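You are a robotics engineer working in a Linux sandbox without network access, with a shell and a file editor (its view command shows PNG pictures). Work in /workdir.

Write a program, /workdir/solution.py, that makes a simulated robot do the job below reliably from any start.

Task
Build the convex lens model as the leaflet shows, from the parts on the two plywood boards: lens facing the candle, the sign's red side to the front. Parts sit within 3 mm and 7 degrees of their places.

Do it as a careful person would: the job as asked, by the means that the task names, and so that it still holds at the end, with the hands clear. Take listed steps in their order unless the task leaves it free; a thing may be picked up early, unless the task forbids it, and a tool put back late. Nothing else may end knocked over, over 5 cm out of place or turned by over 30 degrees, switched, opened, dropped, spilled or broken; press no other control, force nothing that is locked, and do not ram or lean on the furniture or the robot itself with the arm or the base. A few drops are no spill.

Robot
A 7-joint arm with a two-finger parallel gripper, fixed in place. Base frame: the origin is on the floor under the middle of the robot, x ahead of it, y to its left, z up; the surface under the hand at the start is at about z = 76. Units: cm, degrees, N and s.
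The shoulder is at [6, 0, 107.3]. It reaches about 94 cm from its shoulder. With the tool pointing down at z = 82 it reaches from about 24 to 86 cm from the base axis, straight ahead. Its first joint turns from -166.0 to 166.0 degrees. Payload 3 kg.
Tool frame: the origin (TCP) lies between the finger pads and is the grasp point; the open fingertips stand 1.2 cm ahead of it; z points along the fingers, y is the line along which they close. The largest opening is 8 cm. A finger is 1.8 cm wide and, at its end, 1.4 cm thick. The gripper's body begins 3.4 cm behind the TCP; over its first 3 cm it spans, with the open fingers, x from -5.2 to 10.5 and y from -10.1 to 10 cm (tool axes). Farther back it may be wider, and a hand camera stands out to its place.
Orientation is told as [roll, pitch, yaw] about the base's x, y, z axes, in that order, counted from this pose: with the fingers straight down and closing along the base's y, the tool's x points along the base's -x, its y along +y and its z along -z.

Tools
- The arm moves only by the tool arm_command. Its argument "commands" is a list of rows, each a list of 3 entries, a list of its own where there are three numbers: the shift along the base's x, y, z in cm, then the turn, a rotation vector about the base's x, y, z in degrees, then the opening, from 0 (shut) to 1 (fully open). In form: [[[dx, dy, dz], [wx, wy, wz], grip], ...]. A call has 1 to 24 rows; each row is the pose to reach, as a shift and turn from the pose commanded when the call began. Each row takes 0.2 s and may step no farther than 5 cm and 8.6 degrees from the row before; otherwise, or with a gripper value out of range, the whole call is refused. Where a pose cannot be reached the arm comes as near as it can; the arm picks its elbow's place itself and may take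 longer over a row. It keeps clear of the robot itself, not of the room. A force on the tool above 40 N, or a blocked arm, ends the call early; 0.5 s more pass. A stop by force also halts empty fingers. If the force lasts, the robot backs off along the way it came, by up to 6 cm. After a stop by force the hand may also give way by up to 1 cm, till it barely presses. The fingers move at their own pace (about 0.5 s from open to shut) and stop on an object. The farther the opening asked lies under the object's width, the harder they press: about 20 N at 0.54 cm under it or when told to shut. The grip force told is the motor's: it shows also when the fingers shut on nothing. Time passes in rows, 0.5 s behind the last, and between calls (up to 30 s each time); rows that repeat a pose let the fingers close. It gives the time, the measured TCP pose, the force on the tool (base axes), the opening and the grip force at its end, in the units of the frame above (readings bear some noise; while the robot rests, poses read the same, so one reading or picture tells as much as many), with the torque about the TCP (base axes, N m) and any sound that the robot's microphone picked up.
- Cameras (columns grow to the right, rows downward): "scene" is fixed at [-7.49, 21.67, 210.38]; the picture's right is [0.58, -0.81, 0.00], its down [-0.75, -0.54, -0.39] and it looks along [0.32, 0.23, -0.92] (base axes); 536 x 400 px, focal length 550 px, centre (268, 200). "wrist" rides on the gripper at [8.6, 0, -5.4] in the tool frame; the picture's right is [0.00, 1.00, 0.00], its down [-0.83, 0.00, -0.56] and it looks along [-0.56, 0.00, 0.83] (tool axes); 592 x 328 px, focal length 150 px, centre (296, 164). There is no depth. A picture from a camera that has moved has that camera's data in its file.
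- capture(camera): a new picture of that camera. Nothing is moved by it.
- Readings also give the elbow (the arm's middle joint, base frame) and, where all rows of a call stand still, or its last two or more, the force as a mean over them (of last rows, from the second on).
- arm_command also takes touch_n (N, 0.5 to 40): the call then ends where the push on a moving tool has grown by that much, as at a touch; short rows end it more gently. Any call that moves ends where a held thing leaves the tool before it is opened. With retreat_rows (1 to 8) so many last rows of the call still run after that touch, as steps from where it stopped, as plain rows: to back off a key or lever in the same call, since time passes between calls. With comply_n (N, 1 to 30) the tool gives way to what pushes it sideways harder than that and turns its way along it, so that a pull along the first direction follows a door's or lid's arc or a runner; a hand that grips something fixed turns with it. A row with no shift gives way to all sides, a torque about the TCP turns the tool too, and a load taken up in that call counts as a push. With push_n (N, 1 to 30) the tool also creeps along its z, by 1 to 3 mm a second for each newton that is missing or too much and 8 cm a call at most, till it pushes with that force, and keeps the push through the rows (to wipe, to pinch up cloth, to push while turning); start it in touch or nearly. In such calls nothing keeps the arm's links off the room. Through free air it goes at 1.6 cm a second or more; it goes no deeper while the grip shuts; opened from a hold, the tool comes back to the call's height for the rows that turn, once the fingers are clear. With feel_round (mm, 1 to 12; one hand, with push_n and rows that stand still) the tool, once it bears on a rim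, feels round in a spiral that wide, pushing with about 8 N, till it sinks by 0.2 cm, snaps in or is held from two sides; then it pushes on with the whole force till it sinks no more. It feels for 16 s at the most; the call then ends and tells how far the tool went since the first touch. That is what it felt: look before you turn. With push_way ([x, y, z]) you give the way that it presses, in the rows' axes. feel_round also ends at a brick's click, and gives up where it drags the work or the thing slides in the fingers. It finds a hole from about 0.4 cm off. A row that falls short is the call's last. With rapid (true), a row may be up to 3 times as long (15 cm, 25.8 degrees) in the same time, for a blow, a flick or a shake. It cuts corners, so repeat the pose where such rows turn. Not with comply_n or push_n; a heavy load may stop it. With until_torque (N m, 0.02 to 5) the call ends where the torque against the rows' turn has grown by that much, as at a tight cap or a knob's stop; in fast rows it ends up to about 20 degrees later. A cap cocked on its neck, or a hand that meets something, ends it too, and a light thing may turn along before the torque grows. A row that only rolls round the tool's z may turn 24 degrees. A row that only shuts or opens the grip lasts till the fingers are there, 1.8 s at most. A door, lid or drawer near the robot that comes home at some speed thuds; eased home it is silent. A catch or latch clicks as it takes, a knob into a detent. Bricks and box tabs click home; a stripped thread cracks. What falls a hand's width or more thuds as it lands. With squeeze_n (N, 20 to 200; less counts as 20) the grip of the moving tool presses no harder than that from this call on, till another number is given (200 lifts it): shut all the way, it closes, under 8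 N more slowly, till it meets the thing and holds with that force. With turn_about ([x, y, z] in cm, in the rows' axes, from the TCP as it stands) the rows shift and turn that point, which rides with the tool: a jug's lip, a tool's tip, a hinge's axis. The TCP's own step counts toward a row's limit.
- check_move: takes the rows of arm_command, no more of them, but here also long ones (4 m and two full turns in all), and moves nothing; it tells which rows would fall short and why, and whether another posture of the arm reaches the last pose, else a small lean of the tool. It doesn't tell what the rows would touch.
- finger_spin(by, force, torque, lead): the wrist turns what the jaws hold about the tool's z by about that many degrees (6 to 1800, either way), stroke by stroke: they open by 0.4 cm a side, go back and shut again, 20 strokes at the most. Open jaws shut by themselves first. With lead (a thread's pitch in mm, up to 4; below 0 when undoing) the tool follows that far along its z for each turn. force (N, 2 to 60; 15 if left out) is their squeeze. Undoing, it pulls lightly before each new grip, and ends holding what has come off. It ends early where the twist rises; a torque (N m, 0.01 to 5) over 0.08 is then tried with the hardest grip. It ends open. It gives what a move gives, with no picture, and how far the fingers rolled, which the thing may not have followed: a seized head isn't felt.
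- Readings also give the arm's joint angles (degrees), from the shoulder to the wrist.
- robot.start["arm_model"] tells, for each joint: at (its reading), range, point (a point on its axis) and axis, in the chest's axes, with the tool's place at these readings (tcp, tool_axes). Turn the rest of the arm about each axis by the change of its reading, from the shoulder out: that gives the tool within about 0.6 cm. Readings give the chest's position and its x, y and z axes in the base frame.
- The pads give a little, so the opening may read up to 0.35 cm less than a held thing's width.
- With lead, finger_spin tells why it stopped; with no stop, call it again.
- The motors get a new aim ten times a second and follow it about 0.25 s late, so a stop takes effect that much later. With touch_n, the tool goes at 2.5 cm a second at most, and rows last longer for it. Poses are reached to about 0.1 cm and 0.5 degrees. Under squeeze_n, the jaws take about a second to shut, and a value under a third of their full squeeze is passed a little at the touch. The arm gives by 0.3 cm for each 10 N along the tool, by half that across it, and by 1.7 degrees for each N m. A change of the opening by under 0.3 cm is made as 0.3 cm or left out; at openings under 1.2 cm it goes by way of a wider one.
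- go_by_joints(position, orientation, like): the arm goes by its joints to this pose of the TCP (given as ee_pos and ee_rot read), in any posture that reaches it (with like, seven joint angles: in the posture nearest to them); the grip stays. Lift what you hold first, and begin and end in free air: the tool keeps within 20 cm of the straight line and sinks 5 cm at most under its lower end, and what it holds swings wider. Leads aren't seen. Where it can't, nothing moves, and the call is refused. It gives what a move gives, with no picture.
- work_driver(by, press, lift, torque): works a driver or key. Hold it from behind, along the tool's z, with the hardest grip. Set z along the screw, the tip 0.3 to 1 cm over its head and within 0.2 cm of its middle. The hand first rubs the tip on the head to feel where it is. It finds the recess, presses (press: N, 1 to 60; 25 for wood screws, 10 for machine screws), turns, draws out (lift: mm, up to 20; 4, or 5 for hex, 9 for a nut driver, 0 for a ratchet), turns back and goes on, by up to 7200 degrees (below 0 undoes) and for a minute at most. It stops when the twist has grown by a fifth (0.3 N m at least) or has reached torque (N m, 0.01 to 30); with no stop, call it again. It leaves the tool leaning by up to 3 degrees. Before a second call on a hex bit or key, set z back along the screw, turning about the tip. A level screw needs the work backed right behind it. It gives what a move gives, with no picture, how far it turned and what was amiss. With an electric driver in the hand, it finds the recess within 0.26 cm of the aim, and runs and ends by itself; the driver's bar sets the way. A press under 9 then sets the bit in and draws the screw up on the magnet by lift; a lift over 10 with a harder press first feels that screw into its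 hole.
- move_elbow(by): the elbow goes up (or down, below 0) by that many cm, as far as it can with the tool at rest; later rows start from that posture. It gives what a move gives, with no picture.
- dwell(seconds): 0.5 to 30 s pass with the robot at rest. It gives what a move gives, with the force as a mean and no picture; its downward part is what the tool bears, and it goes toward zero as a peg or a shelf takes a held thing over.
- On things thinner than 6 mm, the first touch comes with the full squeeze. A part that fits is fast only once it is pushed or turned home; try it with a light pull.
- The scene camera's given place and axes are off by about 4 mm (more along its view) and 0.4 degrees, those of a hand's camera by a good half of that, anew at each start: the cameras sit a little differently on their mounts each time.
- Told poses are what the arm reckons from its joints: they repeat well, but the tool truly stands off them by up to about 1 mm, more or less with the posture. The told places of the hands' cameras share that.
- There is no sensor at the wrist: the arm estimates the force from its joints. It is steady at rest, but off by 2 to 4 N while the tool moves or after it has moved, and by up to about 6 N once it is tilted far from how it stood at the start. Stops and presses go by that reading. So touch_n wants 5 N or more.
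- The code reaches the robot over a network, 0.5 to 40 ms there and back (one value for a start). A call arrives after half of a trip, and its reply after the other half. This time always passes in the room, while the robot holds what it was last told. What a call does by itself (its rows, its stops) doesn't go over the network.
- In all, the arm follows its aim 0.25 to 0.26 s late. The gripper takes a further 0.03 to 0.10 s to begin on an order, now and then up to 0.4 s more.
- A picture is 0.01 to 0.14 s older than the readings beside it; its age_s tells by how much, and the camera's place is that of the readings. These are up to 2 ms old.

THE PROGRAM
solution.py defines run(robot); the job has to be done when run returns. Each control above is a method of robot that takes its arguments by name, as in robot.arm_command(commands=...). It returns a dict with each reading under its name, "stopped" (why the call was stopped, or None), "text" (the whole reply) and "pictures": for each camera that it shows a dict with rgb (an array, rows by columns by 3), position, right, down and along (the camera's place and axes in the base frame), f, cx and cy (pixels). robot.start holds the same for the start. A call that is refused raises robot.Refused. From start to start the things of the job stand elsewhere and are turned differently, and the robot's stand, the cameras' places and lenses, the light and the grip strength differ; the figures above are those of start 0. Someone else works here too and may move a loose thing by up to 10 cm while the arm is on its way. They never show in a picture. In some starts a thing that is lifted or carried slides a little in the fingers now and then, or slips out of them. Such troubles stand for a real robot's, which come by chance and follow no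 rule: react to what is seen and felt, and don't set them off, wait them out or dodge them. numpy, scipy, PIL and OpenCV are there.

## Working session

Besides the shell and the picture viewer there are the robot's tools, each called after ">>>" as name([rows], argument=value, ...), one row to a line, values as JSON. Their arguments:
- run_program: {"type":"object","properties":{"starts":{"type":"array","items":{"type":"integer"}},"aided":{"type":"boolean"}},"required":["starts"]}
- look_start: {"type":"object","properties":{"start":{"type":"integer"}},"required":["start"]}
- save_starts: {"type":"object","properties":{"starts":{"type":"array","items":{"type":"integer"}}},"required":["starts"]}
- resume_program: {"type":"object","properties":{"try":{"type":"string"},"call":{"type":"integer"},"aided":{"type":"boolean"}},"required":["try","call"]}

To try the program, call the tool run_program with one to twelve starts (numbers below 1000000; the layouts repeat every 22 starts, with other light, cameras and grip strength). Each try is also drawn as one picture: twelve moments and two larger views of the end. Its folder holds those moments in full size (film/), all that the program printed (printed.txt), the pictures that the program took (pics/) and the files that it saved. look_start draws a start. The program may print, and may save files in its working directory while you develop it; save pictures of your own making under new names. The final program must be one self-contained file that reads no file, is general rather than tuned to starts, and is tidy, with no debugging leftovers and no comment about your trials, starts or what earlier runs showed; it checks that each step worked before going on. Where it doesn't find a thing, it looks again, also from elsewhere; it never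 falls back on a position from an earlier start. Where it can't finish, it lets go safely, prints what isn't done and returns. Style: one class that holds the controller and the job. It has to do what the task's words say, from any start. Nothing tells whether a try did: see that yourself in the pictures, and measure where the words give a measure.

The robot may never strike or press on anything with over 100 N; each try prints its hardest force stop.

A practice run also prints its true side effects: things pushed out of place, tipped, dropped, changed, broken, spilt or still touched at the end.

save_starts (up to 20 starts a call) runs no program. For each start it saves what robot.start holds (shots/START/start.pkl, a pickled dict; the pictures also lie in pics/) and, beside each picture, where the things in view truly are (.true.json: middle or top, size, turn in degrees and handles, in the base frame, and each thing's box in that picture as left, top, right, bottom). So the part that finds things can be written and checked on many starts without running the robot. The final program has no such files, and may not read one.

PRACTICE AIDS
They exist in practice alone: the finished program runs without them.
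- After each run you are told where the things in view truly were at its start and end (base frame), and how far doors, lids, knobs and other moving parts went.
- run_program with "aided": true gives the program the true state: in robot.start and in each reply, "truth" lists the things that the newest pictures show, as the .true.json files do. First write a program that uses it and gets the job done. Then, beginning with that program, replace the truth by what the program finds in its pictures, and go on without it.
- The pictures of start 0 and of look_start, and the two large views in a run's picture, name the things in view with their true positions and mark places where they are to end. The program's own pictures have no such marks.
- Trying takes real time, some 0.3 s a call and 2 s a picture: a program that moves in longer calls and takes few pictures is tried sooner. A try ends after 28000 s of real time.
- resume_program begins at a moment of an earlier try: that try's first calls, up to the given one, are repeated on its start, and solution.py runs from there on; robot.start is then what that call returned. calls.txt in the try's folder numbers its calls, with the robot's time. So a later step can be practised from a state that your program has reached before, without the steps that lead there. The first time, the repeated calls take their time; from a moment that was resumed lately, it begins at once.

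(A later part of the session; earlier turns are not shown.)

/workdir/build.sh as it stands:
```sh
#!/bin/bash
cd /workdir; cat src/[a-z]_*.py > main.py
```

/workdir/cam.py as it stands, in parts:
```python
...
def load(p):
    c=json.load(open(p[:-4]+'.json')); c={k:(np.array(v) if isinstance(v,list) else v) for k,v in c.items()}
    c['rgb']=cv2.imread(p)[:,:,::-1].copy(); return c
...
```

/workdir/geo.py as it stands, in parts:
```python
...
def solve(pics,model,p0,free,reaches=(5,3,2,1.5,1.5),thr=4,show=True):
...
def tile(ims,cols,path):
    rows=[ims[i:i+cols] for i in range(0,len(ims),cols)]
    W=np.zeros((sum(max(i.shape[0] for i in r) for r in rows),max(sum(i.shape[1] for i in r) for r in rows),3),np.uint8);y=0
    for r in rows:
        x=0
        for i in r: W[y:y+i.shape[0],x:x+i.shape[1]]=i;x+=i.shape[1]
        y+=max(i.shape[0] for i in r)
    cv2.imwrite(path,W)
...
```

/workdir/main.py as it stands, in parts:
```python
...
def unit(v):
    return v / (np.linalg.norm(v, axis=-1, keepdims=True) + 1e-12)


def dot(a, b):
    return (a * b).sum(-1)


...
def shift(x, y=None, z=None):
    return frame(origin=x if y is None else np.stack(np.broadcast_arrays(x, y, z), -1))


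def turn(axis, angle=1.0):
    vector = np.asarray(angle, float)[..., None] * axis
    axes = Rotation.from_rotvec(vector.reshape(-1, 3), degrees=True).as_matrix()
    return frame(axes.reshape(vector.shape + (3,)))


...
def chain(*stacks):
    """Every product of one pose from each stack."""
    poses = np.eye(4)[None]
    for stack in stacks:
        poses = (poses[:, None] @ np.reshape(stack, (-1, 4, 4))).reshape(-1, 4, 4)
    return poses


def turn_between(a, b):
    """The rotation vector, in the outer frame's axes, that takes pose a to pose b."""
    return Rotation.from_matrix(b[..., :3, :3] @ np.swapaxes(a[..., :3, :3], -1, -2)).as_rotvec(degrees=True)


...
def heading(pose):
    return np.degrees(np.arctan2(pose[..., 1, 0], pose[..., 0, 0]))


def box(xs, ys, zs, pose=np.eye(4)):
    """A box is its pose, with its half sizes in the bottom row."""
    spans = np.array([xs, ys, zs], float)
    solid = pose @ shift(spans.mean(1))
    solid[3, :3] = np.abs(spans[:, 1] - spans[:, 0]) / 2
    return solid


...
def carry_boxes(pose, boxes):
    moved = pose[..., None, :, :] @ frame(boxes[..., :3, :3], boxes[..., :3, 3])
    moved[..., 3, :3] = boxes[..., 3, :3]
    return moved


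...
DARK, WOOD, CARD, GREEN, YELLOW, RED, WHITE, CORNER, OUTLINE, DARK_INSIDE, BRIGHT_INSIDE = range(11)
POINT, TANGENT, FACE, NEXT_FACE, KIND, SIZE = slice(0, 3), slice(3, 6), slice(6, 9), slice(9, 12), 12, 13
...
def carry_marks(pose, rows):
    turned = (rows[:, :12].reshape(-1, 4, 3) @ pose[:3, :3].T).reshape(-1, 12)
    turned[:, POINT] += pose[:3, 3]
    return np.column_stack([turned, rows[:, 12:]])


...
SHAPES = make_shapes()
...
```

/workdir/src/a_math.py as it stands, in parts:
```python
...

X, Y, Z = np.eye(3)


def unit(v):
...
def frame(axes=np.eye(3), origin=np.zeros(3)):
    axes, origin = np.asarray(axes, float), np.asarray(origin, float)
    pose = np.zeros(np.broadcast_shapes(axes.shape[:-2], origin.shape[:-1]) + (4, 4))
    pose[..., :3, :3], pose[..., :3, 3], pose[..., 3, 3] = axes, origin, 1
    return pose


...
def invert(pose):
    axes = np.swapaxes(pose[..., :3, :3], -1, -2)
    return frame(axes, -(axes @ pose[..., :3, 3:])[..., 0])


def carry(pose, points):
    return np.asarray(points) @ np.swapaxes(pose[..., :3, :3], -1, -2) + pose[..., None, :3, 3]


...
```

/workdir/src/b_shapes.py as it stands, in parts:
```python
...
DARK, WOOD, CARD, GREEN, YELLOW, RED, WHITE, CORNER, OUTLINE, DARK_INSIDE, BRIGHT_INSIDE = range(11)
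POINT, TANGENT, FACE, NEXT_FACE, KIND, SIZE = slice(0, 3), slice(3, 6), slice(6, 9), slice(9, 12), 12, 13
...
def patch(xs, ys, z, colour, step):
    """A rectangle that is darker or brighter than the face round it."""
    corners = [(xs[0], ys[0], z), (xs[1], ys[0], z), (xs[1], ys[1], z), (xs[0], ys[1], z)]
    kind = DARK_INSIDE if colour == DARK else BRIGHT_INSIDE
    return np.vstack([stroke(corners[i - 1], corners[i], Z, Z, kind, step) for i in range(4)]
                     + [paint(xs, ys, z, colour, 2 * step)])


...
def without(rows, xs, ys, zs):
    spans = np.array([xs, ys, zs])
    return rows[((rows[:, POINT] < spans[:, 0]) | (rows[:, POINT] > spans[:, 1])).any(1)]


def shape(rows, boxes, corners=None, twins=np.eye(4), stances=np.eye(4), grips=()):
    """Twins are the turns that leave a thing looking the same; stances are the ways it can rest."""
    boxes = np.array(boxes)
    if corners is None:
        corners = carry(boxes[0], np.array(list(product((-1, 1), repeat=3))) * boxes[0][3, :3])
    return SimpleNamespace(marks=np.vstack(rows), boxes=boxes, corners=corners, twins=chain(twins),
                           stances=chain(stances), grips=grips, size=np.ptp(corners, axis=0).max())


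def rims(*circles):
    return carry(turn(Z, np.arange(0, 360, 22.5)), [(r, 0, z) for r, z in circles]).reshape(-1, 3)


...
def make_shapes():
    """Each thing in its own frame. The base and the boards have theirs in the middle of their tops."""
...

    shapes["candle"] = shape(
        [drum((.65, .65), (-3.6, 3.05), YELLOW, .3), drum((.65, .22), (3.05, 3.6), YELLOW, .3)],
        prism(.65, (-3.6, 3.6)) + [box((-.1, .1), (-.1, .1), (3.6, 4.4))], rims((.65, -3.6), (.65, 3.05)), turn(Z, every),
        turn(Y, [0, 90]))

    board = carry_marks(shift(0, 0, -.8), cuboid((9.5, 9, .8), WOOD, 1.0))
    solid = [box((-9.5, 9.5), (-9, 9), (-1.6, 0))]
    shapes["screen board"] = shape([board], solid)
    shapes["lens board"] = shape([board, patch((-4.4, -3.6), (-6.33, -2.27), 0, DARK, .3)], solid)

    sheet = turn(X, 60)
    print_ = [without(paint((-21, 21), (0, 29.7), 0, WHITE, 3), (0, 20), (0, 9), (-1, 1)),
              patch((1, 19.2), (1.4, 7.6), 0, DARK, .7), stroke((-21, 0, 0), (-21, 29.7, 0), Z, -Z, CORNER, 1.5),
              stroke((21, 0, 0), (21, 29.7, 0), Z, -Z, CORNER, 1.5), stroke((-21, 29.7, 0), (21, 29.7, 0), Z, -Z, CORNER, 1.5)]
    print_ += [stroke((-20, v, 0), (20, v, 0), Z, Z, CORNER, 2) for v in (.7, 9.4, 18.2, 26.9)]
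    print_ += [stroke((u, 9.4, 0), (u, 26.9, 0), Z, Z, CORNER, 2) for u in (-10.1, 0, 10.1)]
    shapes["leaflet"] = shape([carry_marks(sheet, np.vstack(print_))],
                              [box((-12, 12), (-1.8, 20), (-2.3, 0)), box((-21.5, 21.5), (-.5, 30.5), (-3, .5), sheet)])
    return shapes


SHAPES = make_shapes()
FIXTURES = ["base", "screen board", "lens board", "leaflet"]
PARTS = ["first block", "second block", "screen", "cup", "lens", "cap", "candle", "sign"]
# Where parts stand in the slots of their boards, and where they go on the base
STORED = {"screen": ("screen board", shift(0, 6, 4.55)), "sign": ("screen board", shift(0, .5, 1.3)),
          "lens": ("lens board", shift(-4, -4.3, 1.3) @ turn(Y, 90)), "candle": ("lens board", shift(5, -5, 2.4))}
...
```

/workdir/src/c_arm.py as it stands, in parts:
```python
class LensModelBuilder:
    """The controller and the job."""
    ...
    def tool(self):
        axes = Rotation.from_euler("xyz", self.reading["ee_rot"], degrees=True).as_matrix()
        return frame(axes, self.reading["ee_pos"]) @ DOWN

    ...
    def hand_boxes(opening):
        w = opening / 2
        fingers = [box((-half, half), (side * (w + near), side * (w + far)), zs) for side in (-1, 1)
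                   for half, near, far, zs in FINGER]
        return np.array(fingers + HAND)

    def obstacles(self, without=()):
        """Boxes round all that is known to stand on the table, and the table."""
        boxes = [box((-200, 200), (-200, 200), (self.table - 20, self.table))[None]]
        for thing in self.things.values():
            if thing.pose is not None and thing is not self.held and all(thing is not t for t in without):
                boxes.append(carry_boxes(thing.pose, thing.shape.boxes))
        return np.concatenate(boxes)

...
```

```bash
cd /workdir
cat > cstat.py <<'E'
from devtruth import *
import glob
np.set_printoptions(precision=2,suppress=True,linewidth=200)
def proj(c,P):
    d=P-c['position'];z=d@np.array(c['along'])
    return np.stack([c['cx']+c['f']*(d@np.array(c['right']))/z,c['cy']+c['f']*(d@np.array(c['down']))/z],-1),z
def bal(rgb):
    im=cv2.GaussianBlur(rgb.astype(np.float32),(0,0),.7); L=np.log(im+8)
    px=L[::3,::3].reshape(-1,3); px=px[(px.mean(1)>np.median(px.mean(1)))&(px.max(1)<np.log(255))]
    ch=px-px.mean(1,keepdims=True); w=np.zeros(3)
    for r in (.2,.12,.08,.05): w=np.median(ch[np.linalg.norm(ch-w,axis=1)<r],0)
    return L-w,w,np.median(px.mean(1))
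for s in (0,1,3,4,6,7,8,11,12,15,17,20):
    P,log=pickle.load(open(f'runs/010_start{s}/log.pkl','rb')); out={}; ws=[];ms=[]
    for n,r,c in log[2:]:
        L,w,m=bal(c['rgb']); ws.append(w);ms.append(m)
        for t,k in (('base',DARK),('base',CARD),('lens board',WOOD),('first block',CARD),('cap',GREEN),('candle',YELLOW),('sign',RED),('cup',WHITE),('screen',WHITE)):
            if n!={'candle':'lens board','sign':'screen board','screen':'screen board'}.get(t,t): continue
            M=carry_marks(P[t],(SHAPES.get(t) or SHAPES['block']).marks);M=M[(M[:,KIND]==k)&(dot(unit(c['position']-M[:,POINT]),M[:,FACE])>.3)]
            uv,z=proj(c,M[:,POINT]);ok=(z>1)&(uv[:,0]>0)&(uv[:,0]<590)&(uv[:,1]>0)&(uv[:,1]<200)
            v=L[uv[ok,1].astype(int),uv[ok,0].astype(int)]
            out.setdefault((t,k),[]).append(np.c_[v[:,0]-v[:,1],v[:,1]-v[:,2],v.mean(1)-m])
    print(s,np.mean(ws,0),np.std(ws,0).max().round(2),np.exp([min(ms),max(ms)]).round(),' '.join(f"{t[:3]}{k}{np.median(np.vstack(v),0)}" for (t,k),v in sorted(out.items()) if len(np.vstack(v))))
E
python3 cstat.py
```

```text
0 [-0.03  0.    0.02] 0.01 [153. 191.] bas0[-0.02 -0.03 -1.15] bas2[ 0.17  0.3  -0.52] can4[ 0.1   0.56 -0.46] cap3[-0.6   0.49 -0.79] cup6[ 0.01  0.02 -0.13] fir2[ 0.19  0.31 -0.53] len1[ 0.08  0.24 -0.37] scr6[ 0.04  0.06 -0.16] sig5[ 0.12  0.25 -0.23]
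1 [ 0.01  0.   -0.01] 0.01 [146. 215.] bas0[-0.02 -0.03 -1.13] bas2[ 0.17  0.29 -0.53] can4[ 0.1   0.56 -0.32] cap3[-0.28  0.57 -0.85] cup6[-0.01  0.02 -0.18] fir2[ 0.17  0.27 -0.46] len1[ 0.08  0.25 -0.25] scr6[ 0.03  0.01 -0.08]
3 [ 0.02  0.01 -0.03] 0.01 [147. 217.] bas0[-0.01 -0.03 -1.13] bas2[ 0.17  0.29 -0.56] can4[ 0.11  0.5  -0.47] cap3[-0.09  0.04 -0.66] cup6[ 0.01  0.02 -0.16] fir2[ 0.1   0.19 -0.21] len1[ 0.09  0.24 -0.3 ] scr6[ 0.07  0.15 -0.18] sig5[ 0.12  0.25 -0.24]
4 [ 0.02  0.   -0.02] 0.01 [137. 212.] bas0[-0.01 -0.03 -1.09] bas2[ 0.17  0.29 -0.49] can4[ 0.1   0.57 -0.32] cap3[-0.49  0.59 -1.06] cup6[-0.    0.02 -0.13] fir2[ 0.2   0.28 -0.37] len1[ 0.09  0.23 -0.25] scr6[ 0.08  0.17 -0.12] sig5[ 0.18  0.25 -0.63]
6 [ 0.02  0.   -0.02] 0.01 [133. 192.] bas0[-0.01 -0.03 -1.15] bas2[ 0.17  0.29 -0.59] can4[ 0.09  0.54 -0.34] cap3[-0.43  0.61 -0.91] cup6[ 0.    0.01 -0.06] fir2[ 0.21  0.33 -0.47] len1[ 0.09  0.22 -0.24] scr6[ 0.08  0.13 -0.21] sig5[ 0.13  0.24 -0.29]
7 [ 0.02 -0.   -0.02] 0.01 [137. 191.] bas0[-0.01 -0.03 -1.15] bas2[ 0.17  0.29 -0.5 ] can4[ 0.1   0.56 -0.39] cap3[-0.15  0.15 -0.7 ] cup6[ 0.    0.04 -0.17] fir2[ 0.21  0.29 -0.33] len1[ 0.09  0.25 -0.27] scr6[ 0.04  0.05 -0.26] sig5[ 0.11  0.24 -0.2 ]
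8 [ 0.  0. -0.] 0.01 [148. 177.] bas0[-0.02 -0.02 -1.11] bas2[ 0.16  0.29 -0.57] can4[ 0.11  0.46 -0.34] cap3[-0.15  0.38 -0.85] cup6[ 0.01  0.03 -0.13] fir2[ 0.2   0.28 -0.44] len1[ 0.09  0.24 -0.28] scr6[ 0.04  0.04 -0.17]
11 [ 0.03  0.01 -0.03] 0.01 [111. 139.] bas0[-0.01 -0.02 -1.21] bas2[ 0.17  0.3  -0.6 ] can4[ 0.09  0.54 -0.34] cap3[-0.65  0.68 -1.15] cup6[ 0.02  0.02 -0.16] fir2[ 0.22  0.35 -0.72] len1[ 0.08  0.25 -0.36] scr6[ 0.05  0.06 -0.23] sig5[ 0.12  0.25 -0.24]
12 [ 0.  0. -0.] 0.01 [129. 166.] bas0[-0.02 -0.03 -1.12] bas2[ 0.17  0.29 -0.51] can4[ 0.1   0.51 -0.33] cap3[-0.02  0.06 -0.48] cup6[ 0.01  0.02 -0.16] fir2[ 0.18  0.28 -0.73] len1[ 0.09  0.25 -0.33] scr6[ 0.07  0.08 -0.18] sig5[ 0.13  0.24 -0.28]
15 [ 0.01  0.01 -0.02] 0.01 [141. 195.] bas0[-0.02 -0.03 -1.13] bas2[ 0.16  0.29 -0.59] can4[ 0.09  0.51 -0.41] cap3[-0.65  0.48 -0.9 ] cup6[-0.    0.01 -0.13] fir2[ 0.19  0.3  -0.42] len1[ 0.08  0.24 -0.35] scr6[ 0.04  0.07 -0.21] sig5[ 0.12  0.24 -0.17]
17 [ 0.01  0.   -0.01] 0.01 [119. 167.] bas0[-0.02 -0.03 -1.07] bas2[ 0.17  0.28 -0.43] can4[ 0.11  0.55 -0.27] cap3[-0.6   0.52 -0.87] cup6[ 0.    0.01 -0.08] fir2[ 0.18  0.26 -0.42] len1[ 0.09  0.25 -0.25] scr6[ 0.05  0.06 -0.29]
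20 [ 0.04  0.01 -0.05] 0.01 [153. 210.] bas0[-0.01 -0.03 -1.1 ] bas2[ 0.17  0.29 -0.5 ] can4[ 0.1   0.56 -0.38] cap3[-0.46  0.57 -0.92] cup6[-0.01  0.02 -0.17] fir2[ 0.2   0.31 -0.48] len1[ 0.08  0.24 -0.26] scr6[ 0.03  0.04 -0.2 ]
```

```bash
cd /workdir; cat > src/b_views.py <<'E'
# Each colour's range of hue, chroma and lightness, from the logarithms of white-balanced channels
COLOUR_RANGES = np.array([[(-999, 999), (-1, .2), (-9, -.8)], [(11, 25), (.14, .48), (-1.3, 9)],
                          [(25, 48), (.2, .8), (-1.5, 9)], [(-85, -15), (.25, 9), (-9, 9)],
                          [(0, 19), (.38, 9), (-1.2, 9)], [(62, 115), (.4, 9), (-9, 9)],
                          [(-999, 999), (-1, .16), (-.75, 9)]], np.float32)
COLOUR_SOFTNESS = np.array([3, .05, .15], np.float32)
DIRECTIONS = 8


def colour_maps(rgb):
    """For each colour, a map that runs from -1 where the picture clearly hasn't it to 1 where it has."""
    level = np.log(cv2.GaussianBlur(rgb, (0, 0), .7) + 8)
    sample = level[::3, ::3].reshape(-1, 3)
    sample = sample[sample.mean(1) >= np.median(sample.mean(1))]
    tints, cast = sample - sample.mean(1, keepdims=True), np.zeros(3, np.float32)
    for reach in (.25, .12, .08, .05):
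        near = np.linalg.norm(tints - cast, axis=1) < reach
        cast = np.median(tints[near], 0) if near.any() else cast
    level -= cast + np.median(sample.mean(1))
    red, yellow = level[..., 0] - level[..., 1], level[..., 1] - level[..., 2]
    values = np.stack([np.degrees(np.arctan2(red, yellow)), np.hypot(red, yellow), level.mean(-1)], -1)
    return np.stack([np.clip((np.minimum(values - span[:, 0], span[:, 1] - values) / COLOUR_SOFTNESS).min(-1), -1, 1)
                     for span in COLOUR_RANGES])


def edge_maps(image):
    """For each direction, a map of the distance to the nearest edge that runs that way; and the least clear slope."""
    smooth = cv2.GaussianBlur(image, (0, 0), .8)
    dx, dy = cv2.Sobel(smooth, -1, 1, 0) / 8, cv2.Sobel(smooth, -1, 0, 1) / 8
    across = np.arctan2(2 * dot(dx, dy), dot(dx, dx) - dot(dy, dy)) / 2
    slope = np.sqrt(((dx * np.cos(across)[..., None] + dy * np.sin(across)[..., None]) ** 2).mean(-1))
    least = max(3 * float(np.median(slope)), 1.6)
    edges = cv2.Canny(*((40 * slope * f(across)).astype(np.int16) for f in (np.cos, np.sin)),
                      40 * least, 60 * least, L2gradient=True) > 0
    maps = []
    for angle in np.arange(DIRECTIONS) * np.pi / DIRECTIONS:
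        fitting = edges & (np.abs(np.sin(across - angle)) > np.cos(np.radians(24)))
        maps.append(cv2.distanceTransform((~fitting).astype(np.uint8), cv2.DIST_L2, 3))
    return np.stack(maps), least


def make_view(shot, hand=None):
    """A picture, made ready for fitting. A hand camera's picture comes with boxes round the hand."""
    rgb = np.asarray(shot["rgb"], np.float32)
    image = 60 * np.log(rgb + 40)
    distances, least = edge_maps(image)
    return SimpleNamespace(told=frame(np.stack([shot["right"], shot["down"], shot["along"]], -1), shot["position"]),
                           focal=shot["f"], centre=np.array([shot["cx"], shot["cy"]], float), image=image,
                           colours=colour_maps(rgb), distances=distances, least=least, hand=hand)


def project(view, points):
    """The pixels of points that are given in the camera's frame."""
    return view.centre + view.focal * points[..., :2] / np.maximum(points[..., 2:], .1)


def depth_map(view, boxes):
    """How far ahead the nearest box is, for every second pixel. The boxes are given in the camera's frame."""
    height, width = view.image.shape[:2]
    pixels = np.stack(np.meshgrid(np.arange(1, width + 1, 2), np.arange(1, height + 1, 2)), -1)
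    rays = np.dstack([(pixels - view.centre) / view.focal, np.ones(pixels.shape[:2])]).astype(np.float32)
    depth = np.full(rays.shape[:2], 1e3, np.float32)
    for b in boxes:
        corners = carry(b, CUBE * b[3, :3])
        if corners[:, 2].max() < .5:
            continue
        part = np.s_[:, :]
        if corners[:, 2].min() > .5:
            spots = np.clip(project(view, corners) / 2, 0, width).astype(int)
            part = np.s_[spots[:, 1].min():spots[:, 1].max() + 1, spots[:, 0].min():spots[:, 0].max() + 1]
        start, ways = -b[:3, 3] @ b[:3, :3], rays[part] @ b[:3, :3] + 1e-9
        low, high = (-b[3, :3] - start) / ways, (b[3, :3] - start) / ways
        enter, leave = np.minimum(low, high).max(-1), np.maximum(low, high).min(-1)
        depth[part] = np.where((enter < leave) & (enter > 0), np.minimum(depth[part], enter), depth[part])
    return depth


def in_sight(view, depth, poses, rows):
    """The marks that a camera sees of a thing at each of these poses, which are given in the camera's frame."""
    eyes = invert(poses)[:, :3, 3]
    span = np.linalg.norm(eyes, axis=1, keepdims=True)
    front, next_front = ((eyes @ rows[:, face].T - dot(rows[:, POINT], rows[:, face])) / span for face in (FACE, NEXT_FACE))
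    flat = rows[:, KIND] > OUTLINE
    which, mark = np.nonzero(np.where(rows[:, KIND] == OUTLINE, front * next_front < 0,
                                      np.maximum(front, next_front) > np.where(flat, .15, 0)))
    axes = poses[which, :3, :3]
    points = np.einsum("nij,nj->ni", axes, rows[mark, POINT]) + poses[which, :3, 3]
    pixels = project(view, points)
    inside = (points[:, 2] > 1.5) & (pixels > 3).all(1) & (pixels < np.array(view.image.shape[1::-1]) - 3).all(1)
    cells = np.where(inside[:, None], pixels / 2, 0).astype(int)
    seen = inside & (points[:, 2] * .985 - .2 < depth[cells[:, 1], cells[:, 0]])
    points, which, mark = points[seen], which[seen], mark[seen]
    tangents = np.einsum("nij,nj->ni", axes[seen], rows[mark, TANGENT])
    along = tangents[:, :2] - points[:, :2] * tangents[:, 2:] / points[:, 2:]
    return SimpleNamespace(which=which, mark=mark, points=points, pixels=pixels[seen], along=along,
                           facing=front[which, mark])


def evidence(view, depth, poses, rows, slack):
    """How much the picture speaks for each pose, and how much it could at best."""
    s = in_sight(view, depth, poses, rows)
    kind, (u, v) = rows[s.mark, KIND].astype(int), s.pixels.astype(int).T
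    spot = kind <= WHITE
    direction = np.round(np.arctan2(s.along[:, 1], s.along[:, 0]) / np.pi * DIRECTIONS).astype(int) % DIRECTIONS
    miss = view.distances[direction, v, u] / (1.3 + slack * view.focal / s.points[:, 2])
    votes = np.where(spot, view.colours[np.minimum(kind, WHITE), v, u], np.maximum(1 - .8 * miss ** 2, -.6))
    spots, edges = (max(rows[part, SIZE].sum(), 1e-6) for part in (rows[:, KIND] <= WHITE, rows[:, KIND] > WHITE))
    weights = rows[s.mark, SIZE] * np.where(spot, 3 * s.facing / spots,
                                            2 * np.minimum(np.linalg.norm(s.along, axis=1), 1) / edges)
    return np.array([np.bincount(s.which, w, len(poses)) for w in (weights * votes, weights)])


def edge_errors(view, depth, pose, rows, reach):
    """For each edge mark: how many pixels it lies off the picture's edge, and how that changes as the thing moves."""
    rows = rows[rows[:, KIND] > WHITE]
    s = in_sight(view, depth, pose[None], rows)
    if not len(s.mark):
        return np.zeros(0), np.zeros((0, 6)), np.zeros(0)
    along = unit(s.along)
    across = along[:, ::-1] * (1, -1)
    reach = np.minimum(1.5 + reach * view.focal / s.points[:, 2], 12)
    steps = np.arange(-14, 14.1, .25)
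    profile = 0
    for side in (-.8, 0, .8):
        at = (s.pixels[:, None] + steps[:, None] * across[:, None] + side * along[:, None] - .5).astype(np.float32)
        profile = profile + cv2.remap(view.image, at[..., 0], at[..., 1], cv2.INTER_CUBIC) / 3
    change, steps = (profile[:, 6:] - profile[:, :-6]) / 1.5, steps[4:-4]
    kind = rows[s.mark, KIND, None]
    slope = np.where(kind > OUTLINE, change.mean(2) * np.where(kind == BRIGHT_INSIDE, 1, -1), np.sqrt((change ** 2).mean(2)))
    before, here, after = slope[:, :-2], slope[:, 1:-1], slope[:, 2:]
    appeal = ((here >= before) & (here > after) & (here > view.least) & (np.abs(steps) < reach[:, None])) * (
        np.sqrt(np.abs(here)) * np.exp(-(steps / reach[:, None]) ** 2))
    pick = np.arange(len(appeal)), appeal.argmax(1)
    offset = steps[pick[1]] + .125 * (before[pick] - after[pick]) / (before[pick] - 2 * here[pick] + after[pick] - 1e-9)
    pull = np.column_stack([across, -dot(across, s.points[:, :2]) / s.points[:, 2]]) * view.focal / s.points[:, 2:]
    length = rows[s.mark, SIZE] * np.linalg.norm(s.along, axis=1) * view.focal / s.points[:, 2]
    weights = (appeal[pick] > 0) * np.clip(here[pick] / (4 * view.least), 0, 1) * np.minimum(length / 4, 1)
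    scale = reach / 4
    return (np.where(weights > 0, offset, 0), np.hstack([pull, np.radians(np.cross(s.points, pull))]),
            weights / (scale ** 2 + np.where(weights > 0, offset, 0) ** 2))


E
python3 - <<'E'
import re
p='/workdir/src/a_math.py';s=open(p).read()
s=s.replace("X, Y, Z = np.eye(3)\n","X, Y, Z = np.eye(3)\nCUBE = np.array(list(product((-1, 1), repeat=3)))\n")
open(p,'w').write(s)
p='/workdir/src/b_shapes.py';s=open(p).read()
s=s.replace("np.array(list(product((-1, 1), repeat=3)))","CUBE")
open(p,'w').write(s)
E
./build.sh; cat > t1.py <<'E'
from devtruth import *
from geo import tile
import time
pal=np.array([(60,0,60),(120,200,230),(0,80,200),(0,255,0),(0,255,255),(0,0,255),(255,255,255)],np.uint8)
ims=[]
for s,i in ((0,1),(11,4),(4,13),(7,18)):
    P,log=pickle.load(open(f'runs/010_start{s}/log.pkl','rb'));c=log[i][2]
    t=time.time();v=make_view(c);print(time.time()-t,v.least)
    cl=np.where((v.colours.max(0)>0)[...,None],pal[v.colours.argmax(0)],128).astype(np.uint8)
    cl[v.distances.min(0)==0]=(255,0,0)
    ims+=[c['rgb'][:,:,::-1],cl]
tile(ims,2,'v/a.png')
E
python3 t1.py
```

```text
0.15353083610534668 1.6
0.12592697143554688 1.6
0.1220998764038086 1.6
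0.1219167709350586 1.7291289567947388
```

View /workdir/v/a.png

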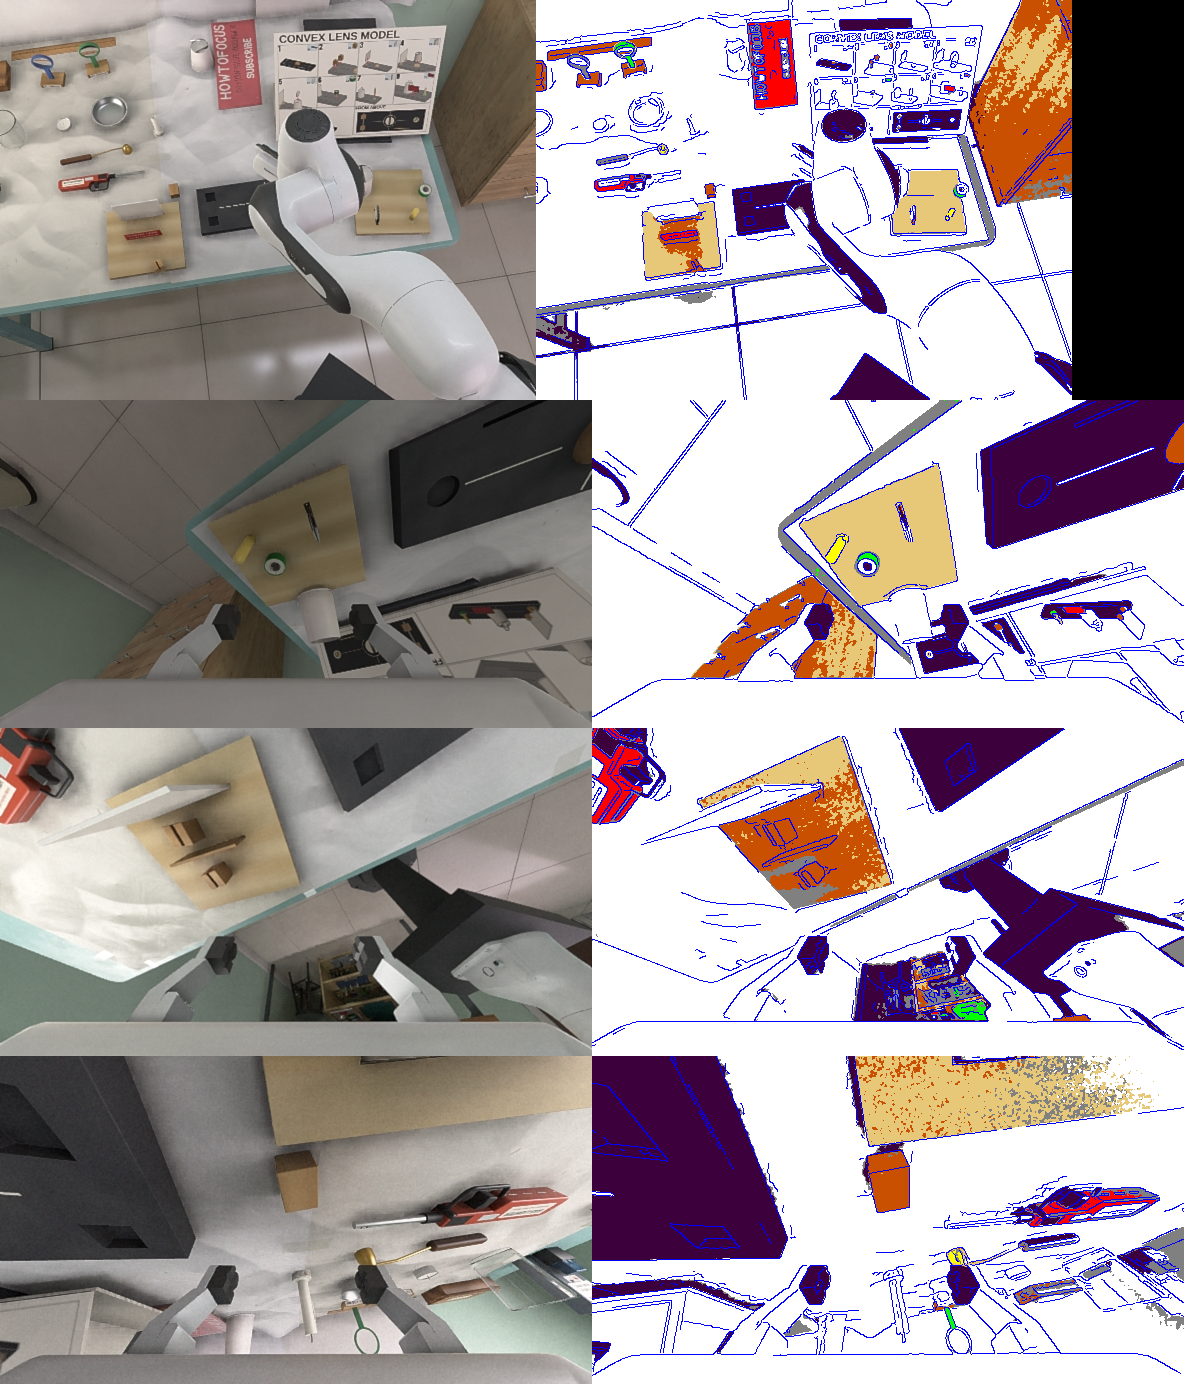

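```bash
cd /workdir; sed -i 's/\[(11, 25), (.14, .48), (-1.3, 9)\]/[(11, 42), (.12, .45), (-1.3, 9)]/; s/\[(25, 48), (.2, .8), (-1.5, 9)\]/[(24, 55), (.2, .8), (-1.5, 9)]/' src/b_views.py
cat > src/e_find.py <<'E'
    # ------------------------------------------------------------------ finding things in pictures

    def camera(self, view):
        return view.told if view.hand is None else view.told @ self.mount_error

    def sights(self, thing, views):
        """Each view with a map of how far its camera sees, past the hand and all known things but this one."""
        others, pairs = self.obstacles([thing])[1:], []
        for view in views:
            boxes = others if view.hand is None else np.concatenate([others, view.hand])
            pairs.append((view, depth_map(view, carry_boxes(invert(self.camera(view)), boxes))))
        return pairs

    def score(self, rows, poses, sights, slack):
        """The pictures' evidence for each pose, and the most that they could give."""
        return np.hstack([sum(evidence(view, depth, invert(self.camera(view)) @ poses[first:first + 4000], rows, slack)
                              for view, depth in sights) for first in range(0, len(poses), 4000)])

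    def fit(self, rows, pose, sights, play, axes=np.eye(3), reach=.4, calibrate=False):
        """Brings a thing's edges onto those in the pictures. Play: how far it may shift and turn, along these axes."""
        anchor = pose
        axes = np.kron(np.eye(2), axes)
        stiffness = np.zeros((12, 12))
        stiffness[:6, :6] = axes @ np.diag(np.power(play, -2.0)) @ axes.T
        stiffness[6:, 6:] = np.diag(np.power(MOUNT_PLAY if calibrate else np.full(6, 1e-5), -2.0))
        for factor in (1, 1, .6, .35, .2, .1, .05, 0):
            strayed = np.concatenate([pose[:3, 3] - anchor[:3, 3], turn_between(anchor, pose),
                                      self.mount_error[:3, 3], turn_between(np.eye(4), self.mount_error)])
            strayed[6:] *= calibrate
            matrix, vector = stiffness.copy(), -stiffness @ strayed
            for view, depth in sights:
                camera = self.camera(view)
                local = invert(camera) @ pose
                offsets, pulls, weights = edge_errors(view, depth, local, rows, reach * factor)
                twists = pulls[:, 3:] - np.radians(np.cross(local[:3, 3], pulls[:, :3]))
                slopes = np.hstack([pulls[:, :3] @ camera[:3, :3].T, twists @ camera[:3, :3].T, -pulls])
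                matrix += EDGE_TRUST * (slopes.T * weights) @ slopes
                vector += EDGE_TRUST * (slopes.T * weights) @ offsets
            step = np.linalg.solve(matrix, vector)
            pose = frame((turn(step[3:6]) @ pose)[:3, :3], pose[:3, 3] + step[:3])
            if calibrate:
                self.mount_error = self.mount_error @ shift(step[6:9]) @ turn(step[9:])
        return pose

    def floor(self, points):
        """The height of the table, board or base under each point."""
        heights = np.full(points.shape[:-1], self.table)
        for name in SUPPORTS:
            support = self.things[name]
            if support.pose is not None:
                local = (points - support.pose[:3, 3]) @ support.pose[:3, :2]
                heights[(np.abs(local) < support.shape.boxes[0, 3, :2]).all(-1)] = support.pose[2, 3]
        return heights

    def rest(self, thing, poses):
        """The poses, raised or lowered till the thing's lowest part is on what lies under it."""
        corners = carry(poses, thing.shape.corners)
        lowest = corners[..., 2].min(-1)
        low = (corners[..., 2] < lowest[..., None] + .1)[..., None]
        floor = self.floor((corners * low).sum(-2) / low.sum(-2)) if thing.name in PARTS else self.table
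        return shift(0, 0, floor - lowest) @ poses

    @staticmethod
    def distinct(shape, poses, scores, count):
        """Which of the best poses differ from all better ones."""
        order = np.argsort(-scores)[:4000]
        arrows = shape.twins[:, :3, :3] @ (.55, 0, .83)
        axes = poses[order, :3, :3]
        spread = axes @ (arrows.T @ arrows / len(arrows)) @ axes.transpose(0, 2, 1)
        traits = np.hstack([poses[order, :3, 3] / shape.size ** .6, axes @ arrows.mean(0), 2 * spread.reshape(-1, 9)])
        kept = []
        while len(order) and len(kept) < count:
            kept.append(order[0])
            apart = np.linalg.norm(traits - traits[0], axis=1) > .55
            order, traits = order[apart], traits[apart]
        return np.array(kept)

    def climb(self, thing, rows, poses, leaning, sights, spreads):
        """Lets each pose climb to a better one near it."""
        for spread in spreads:
            steps = spread * self.random.normal(size=(len(poses), 24, 5))
            steps[:, 0] = 0
            steps[~leaning, :, 2:4] = 0
            axes = turn(steps[..., 2:] * 90 / thing.shape.size)[..., :3, :3] @ poses[:, None, :3, :3]
            tries = self.rest(thing, frame(axes, poses[:, None, :3, 3] + steps[..., :3] * (1, 1, 0)))
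            scores = self.score(rows, tries.reshape(-1, 4, 4), sights, spread * .7)[0].reshape(len(poses), -1)
            poses = tries[np.arange(len(poses)), scores.argmax(1)]
        return poses, scores.max(1)

    def thinned(self, rows, count):
        chosen = self.random.choice(len(rows), min(count, len(rows)), False, rows[:, SIZE] ** .5 / (rows[:, SIZE] ** .5).sum())
        return rows[chosen]

    def search(self, thing, sights, middle, radius):
        """The likeliest poses of a thing that rests within a radius of a place, best first, with their evidence."""
        shape, rows = thing.shape, thing.shape.marks
        step = .42 * shape.size ** .6
        line = np.arange(-radius, radius + step, step)
        places = np.array([(x, y, 0) for x in line for y in line if x * x + y * y <= radius ** 2 + step]) + middle
        turns = chain(turn(Z, np.arange(0, 360, 15. if shape.size > 10 else 20.)), shape.stances)
        turns = turns[self.distinct(shape, turns, np.zeros(len(turns)), len(turns), )]
        poses = self.rest(thing, chain(shift(places), turns))
        poses = poses[np.argsort(-self.score(self.thinned(rows, 70), poses, sights, .7 * step)[0])[:3000]]
        fewer = self.thinned(rows, 350)
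        poses = poses[self.distinct(shape, poses, self.score(fewer, poses, sights, .5 * step)[0], 40)]
        leaning = np.zeros(len(poses), bool)
        poses, scores = self.climb(thing, fewer, poses, leaning, sights, step * np.array([.5, .3]))

        # Round the best place so far, every stance gets a fair try, also leaning on an edge.
        best = poses[scores.argmax()]
        places = shift(best[:3, 3] + step * np.array(list(product((-1, -.5, 0, .5, 1), repeat=3)))[2::5])
        flat = self.rest(thing, chain(places, turns))
        groups = [(poses, False), (flat[self.distinct(shape, flat, self.score(fewer, flat, sights, .3 * step)[0], 20)], False)]
        around = self.floor(best[:3, 3] + rims((shape.size / 2 + 1, 0)))
        if thing.name in PARTS and np.ptp(around) > 1:
            tilts = chain(turn(Z, np.arange(0, 360, 20.)), turn(Y, [20, 42]), turn(Z, np.arange(0, 360, 30.)), shape.stances[:3])
            tilts = tilts[self.distinct(shape, tilts, np.zeros(len(tilts)), 400)]
            tilted = self.rest(thing, chain(shift(best[:3, 3] + step * np.array(list(product((-1, 0, 1), repeat=3)))[1::3]), tilts))
            groups.append((tilted[self.distinct(shape, tilted, self.score(fewer, tilted, sights, .5 * step)[0], 20)], True))
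        poses = np.concatenate([group for group, _ in groups])
        leaning = np.concatenate([np.full(len(group), leans) for group, leans in groups])
        poses, scores = self.climb(thing, fewer, poses, leaning, sights, step * np.array([.35, .25, .15, .1]))
        found = []
        for i in self.distinct(shape, poses, scores - LEAN_DOUBT * leaning * scores.max(), 6):
            pose = self.fit(rows, poses[i], sights, LEANING_PLAY if leaning[i] else RESTING_PLAY)
            got, most = self.score(rows, pose[None], sights, .03)[:, 0]
            found.append(SimpleNamespace(pose=pose, leaning=leaning[i], got=got * (1 - LEAN_DOUBT * leaning[i]), most=most))
        return sorted(found, key=lambda f: -f.got)

E
cat >> src/b_views.py <<'E'
MOUNT_PLAY = np.array([.25, .25, .45, .3, .3, .3])
RESTING_PLAY = np.array([2, 2, .08, .15, .15, 20])
LEANING_PLAY = np.array([2, 2, .4, 15, 15, 20])
EDGE_TRUST = .15
LEAN_DOUBT = .08
SUPPORTS = ["screen board", "lens board", "base"]


E
python3 - <<'E'
p='/workdir/src/b_shapes.py';s=open(p).read()
s=s.replace('''    shapes["screen board"] = shape([board], solid)
    shapes["lens board"] = shape([board, patch((-4.4, -3.6), (-6.33, -2.27), 0, DARK, .3)], solid)
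''','''    for name, rows in (("screen board", [board]), ("lens board", [board, patch((-4.4, -3.6), (-6.33, -2.27), 0, DARK, .3)])):
        for part, (home, place) in STORED.items():
            if home == name:
                standing = without(carry_marks(place, shapes[part].marks), (-20, 20), (-20, 20), (-5, 0))
                standing[:, SIZE] *= np.where(standing[:, KIND] == YELLOW, 5, 1)
                rows.append(standing[standing[:, KIND] != WHITE])
        shapes[name] = shape(rows, solid)
''')
s=s.replace("SHAPES = make_shapes()\n","")
s=s.rstrip()+"\nSHAPES = make_shapes()\n\n\n"
s=s.replace('''[box((-12, 12), (-1.8, 20), (-2.3, 0)), box((-21.5''','''[box((-15, 15), (-1.8, 20), (-2.3, 0)), box((-21.5''')
open(p,'w').write(s)
E
./build.sh
cat > devview.py <<'E'
from devtruth import *
from geo import tile
import time
np.set_printoptions(precision=2,suppress=True,linewidth=200)
class Fake:
    def __init__(s,start): s.start=start
def builder(s):
    P,log=pickle.load(open(f'/workdir/runs/010_start{s}/log.pkl','rb'))
    b=LensModelBuilder(Fake(log[0][1])); V=[]
    for n,r,c in log:
        b.reading=r
        v=make_view(c,None if n=='scene' else carry_boxes(b.tool(),b.hand_boxes(8)[:8])); v.name=n; v.rgb=c['rgb']; V.append(v)
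    return b,P,V
def draw(b,view,rows,pose,depth=None,s=3,pad=10,size=None):
    if depth is None: depth=np.full((400,400),1e3)
    q=in_sight(view,depth,(invert(b.camera(view))@pose)[None],rows[rows[:,KIND]>WHITE]); uv=q.pixels
    if not len(uv): return np.zeros((10,10,3),np.uint8)
    a=np.clip(uv.min(0)-pad,0,None).astype(int);e=(uv.max(0)+pad).astype(int)
    if size: s=size/max(e-a)
    im=cv2.resize(view.rgb[a[1]:e[1],a[0]:e[0],::-1],None,fx=s,fy=s,interpolation=cv2.INTER_CUBIC)
    for u,v in (uv-a)*s: cv2.circle(im,(int(u),int(v)),1,(255,0,255),-1)
    return im
def err(p,q): return np.r_[(p[:3,3]-q[:3,3]),(heading(p)-heading(q)+180)%360-180]
ALL=(0,1,3,4,6,7,8,11,12,15,17,20)
E
cat > t2.py <<'E'
from devview import *
for s in ALL:
    b,P,V=builder(s);T=b.things;t=time.time()
    f=b.search(T['base'],b.sights(T['base'],V[:2]),np.array([40,30,0]),55)
    print(s,'base',err(f[0].pose,P['base']),[(round(x.got,2),round(x.most,2)) for x in f[:3]],round(time.time()-t,1))
    T['base'].pose=f[0].pose
    for n in ('screen board','lens board','leaflet'):
        t=time.time();f=b.search(T[n],b.sights(T[n],V[:4]),T['base'].pose[:3,3],50);T[n].pose=f[0].pose
        print('   ',n,err(f[0].pose,P[n]),np.array([(x.got,x.most) for x in f[:3]]).ravel(),round(time.time()-t,1))
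E
python3 t2.py
```

```text
0 base [ 0.16 -0.39 -0.    2.38] [(np.float64(0.17), np.float64(4.99)), (np.float64(-0.24), np.float64(4.8)), (np.float64(-0.89), np.float64(4.99))] 2.7
    screen board [-0.09 -0.46 -0.01 -0.42] [ 0.19  8.03 -0.08  7.41 -0.1   7.62] 4.6
    lens board [-0.39 -0.02 -0.01  2.06] [1.26 7.39 0.76 5.44 0.51 5.55] 3.5
    leaflet [ 7.47 -1.85 -0.12 -6.06] [ 7.62 13.16  5.39 13.17  4.9  13.42] 5.5
1 base [ 0.28 -0.16  0.12 -0.03] [(np.float64(1.78), np.float64(4.17)), (np.float64(1.29), np.float64(4.16)), (np.float64(0.43), np.float64(2.42))] 2.1
    screen board [ 45.18 -45.53  -0.01 -69.96] [1.05 8.87 0.92 9.19 0.85 6.99] 4.5
    lens board [-0.    0.17  0.01  0.29] [2.57 6.43 1.26 6.31 1.22 6.43] 3.2
    leaflet [0.09 0.11 0.02 0.18] [ 9.3  13.64  6.39 14.21  5.86 13.87] 5.4
3 base [-1.02  0.57 -0.08 -0.14] [(np.float64(1.48), np.float64(4.08)), (np.float64(0.89), np.float64(3.98)), (np.float64(-0.29), np.float64(3.98))] 2.3
    screen board [  43.61  -45.79   -0.02 -157.89] [0.4  8.92 0.34 8.49 0.29 9.13] 4.1
    lens board [-0.08  0.71  0.02 -0.12] [1.92 6.46 1.08 6.51 0.96 6.51] 3.1
    leaflet [ 7.6  -4.22 -0.04 -4.49] [ 7.1  12.53  4.97 12.52  4.94 12.77] 4.8
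4 base [-0.12 -0.16  0.16 -0.17] [(np.float64(1.75), np.float64(4.62)), (np.float64(0.92), np.float64(4.57)), (np.float64(-0.74), np.float64(3.55))] 2.3
    screen board [ 0.07 -0.67 -0.01 -1.11] [1.03 6.99 0.62 6.38 0.28 8.54] 4.1
    lens board [-0.11 -0.12 -0.03  0.26] [1.68 7.15 0.9  4.98 0.8  4.97] 3.1
    leaflet [ 5.56 -1.24 -0.12  4.63] [ 8.46 12.35  5.51 12.66  5.09 12.35] 4.9
6 base [ 0.24 -0.55  0.03 -0.48] [(np.float64(1.78), np.float64(4.76)), (np.float64(1.16), np.float64(4.75)), (np.float64(-0.42), np.float64(4.79))] 2.4
    screen board [-0.07 -0.44 -0.07 -0.66] [ 0.41  8.97  0.    8.92 -0.49  9.04] 4.5
    lens board [ -50.14   47.13    0.   -175.36] [0.6  6.45 0.45 6.44 0.43 6.42] 3.3
    leaflet [  8.01  -9.88  -0.07 -21.2 ] [ 7.44 13.38  5.34 13.21  4.92 13.36] 5.0
7 base [-0.05  0.47  0.02  0.02] [(np.float64(1.28), np.float64(4.13)), (np.float64(0.6), np.float64(4.11)), (np.float64(0.22), np.float64(2.36))] 2.0
    screen board [-0.21 -0.07 -0.02 -0.54] [1.16 8.78 0.52 8.74 0.51 8.56] 4.4
    lens board [-0.58  0.21  0.04  4.02] [1.34 7.06 1.06 6.39 1.   6.17] 3.2
    leaflet [ 1.59  9.19 -0.04 12.34] [ 7.22 10.72  4.3  14.07  4.17 10.93] 4.9
8 base [-0.08 -0.24  0.05 -0.35] [(np.float64(1.66), np.float64(4.59)), (np.float64(1.04), np.float64(4.59)), (np.float64(-0.48), np.float64(4.65))] 2.5
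    screen board [ 50.29 -44.89  -0.02 -98.45] [-0.49  8.64 -0.52  8.38 -0.56  7.74] 4.4
    lens board [-0.73 -0.23 -0.04  5.86] [0.88 6.18 0.07 6.23 0.06 6.1 ] 3.2
    leaflet [ -0.42  -0.03  -0.15 -10.57] [ 8.   12.3   5.66 11.8   5.49 11.8 ] 4.7
11 base [ 0.22 -0.5  -0.   -0.01] [(np.float64(2.01), np.float64(4.69)), (np.float64(1.47), np.float64(4.68)), (np.float64(0.36), np.float64(2.6))] 2.1
    screen board [ 42.82 -48.1   -0.01 -14.71] [0.67 9.25 0.66 9.25 0.46 9.22] 4.6
    lens board [-0.02  0.24 -0.04  0.88] [2.24 6.51 0.86 6.44 0.82 6.49] 3.3
    leaflet [-0.03 -0.18 -0.09  1.21] [ 7.94 13.08  6.17 13.53  5.47 13.57] 4.9
12 base [-0.41 -0.15  0.01  1.74] [(np.float64(0.81), np.float64(4.92)), (np.float64(0.17), np.float64(4.91)), (np.float64(-1.05), np.float64(5.14))] 2.4
    screen board [  47.48  -49.67    0.02 -175.78] [0.62 9.36 0.62 9.17 0.48 9.18] 4.5
    lens board [-0.48 -0.61  0.05  0.8 ] [2.32 6.68 1.27 6.55 1.16 6.67] 3.5
    leaflet [4.77 4.   0.01 0.12] [ 8.12 12.58  4.93 12.98  4.64 14.96] 5.3
15 base [-0.66 -0.69 -0.   -0.53] [(np.float64(1.24), np.float64(4.18)), (np.float64(0.63), np.float64(4.01)), (np.float64(-0.42), np.float64(4.23))] 2.3
    screen board [ 44.88 -43.26   0.04 178.88] [0.81 8.96 0.75 9.13 0.23 7.07] 4.4
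    lens board [-0.66 -0.33  0.    4.16] [2.21 6.64 1.11 6.61 1.   6.74] 3.3
    leaflet [ 5.27 -0.94 -0.12  2.44] [ 8.28 12.77  5.58 13.03  5.49 12.35] 4.9
17 base [-0.05  0.35 -0.02  1.32] [(np.float64(1.24), np.float64(4.91)), (np.float64(0.61), np.float64(4.89)), (np.float64(-0.43), np.float64(5.05))] 2.4
    screen board [ 43.72 -45.59   0.02 -90.96] [ 0.27  8.4   0.21  8.45 -0.18  8.55] 4.6
    lens board [-0.09 -0.05  0.02 -0.1 ] [1.71 5.88 0.78 6.11 0.72 6.11] 3.3
    leaflet [  5.18   1.68  -0.07 -18.46] [ 7.57 12.89  5.39 12.44  4.88 12.77] 5.1
20 base [ 0.53 -0.19 -0.09 -0.27] [(np.float64(0.98), np.float64(4.31)), (np.float64(0.18), np.float64(4.48)), (np.float64(-0.93), np.float64(3.36))] 2.4
    screen board [-0.3  -0.28 -0.06 -0.17] [0.53 8.8  0.15 8.55 0.09 9.18] 4.5
    lens board [ 0.4   0.24 -0.09 -0.2 ] [1.45 7.21 0.59 6.14 0.52 6.23] 3.3
    leaflet [ 4.62 -5.93 -0.12  7.62] [ 7.41 11.82  5.71 12.46  4.7  12.11] 4.7
```

```bash
cd /workdir; cat > t3.py <<'E'
from devview import *
ims=[]
for s in (0,8):
    b,P,V=builder(s);T=b.things
    for v in (V[0],V[2],V[3]):
        im=v.rgb[:,:,::-1].copy()
        for n in ('base','screen board','lens board'):
            d=b.sights(T[n],[v])[0][1]; rows=T[n].shape.marks
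            q=in_sight(v,d,(invert(b.camera(v))@P[n])[None],rows[rows[:,KIND]>WHITE])
            for u,w in q.pixels: im[int(w),int(u)]=(255,0,255)
            print(s,v.name,n,[b.score(r,P[n][None],[(v,d)],.3)[:,0] for r in (rows[rows[:,KIND]<=WHITE],rows[rows[:,KIND]>WHITE])])
        ims.append(im)
tile([ims[i] for i in (0,3,1,4,2,5)],2,'v/a.png')
E
python3 t3.py
```

```text
0 start base [array([1.03, 1.05]), array([0.27, 1.4 ])]
0 start screen board [array([0.15, 0.33]), array([-0.1 ,  0.58])]
0 start lens board [array([0.49, 0.95]), array([-0.05,  0.77])]
0 high base [array([0.98, 1.05]), array([0.24, 1.43])]
0 high screen board [array([0.67, 1.12]), array([-0.57,  1.32])]
0 high lens board [array([0.36, 0.84]), array([0.15, 0.93])]
0 high base [array([0.98, 1.05]), array([0.28, 1.43])]
0 high screen board [array([0.5 , 0.85]), array([-0.42,  1.47])]
0 high lens board [array([0.73, 1.09]), array([-0.18,  0.85])]
8 start base [array([0.56, 0.85]), array([0.17, 1.23])]
8 start screen board [array([0.48, 0.99]), array([-0.29,  1.27])]
8 start lens board [array([0.06, 0.67]), array([-0.02,  0.77])]
8 high base [array([1.  , 1.05]), array([0.08, 1.43])]
8 high screen board [array([0.71, 1.1 ]), array([-0.26,  1.33])]
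8 high lens board [array([0.31, 0.8 ]), array([0.02, 0.68])]
8 high base [array([0.89, 1.05]), array([-0.01,  1.43])]
8 high screen board [array([0.38, 0.82]), array([-0.24,  1.35])]
8 high lens board [array([0.63, 1.11]), array([-0.2 ,  0.85])]
```

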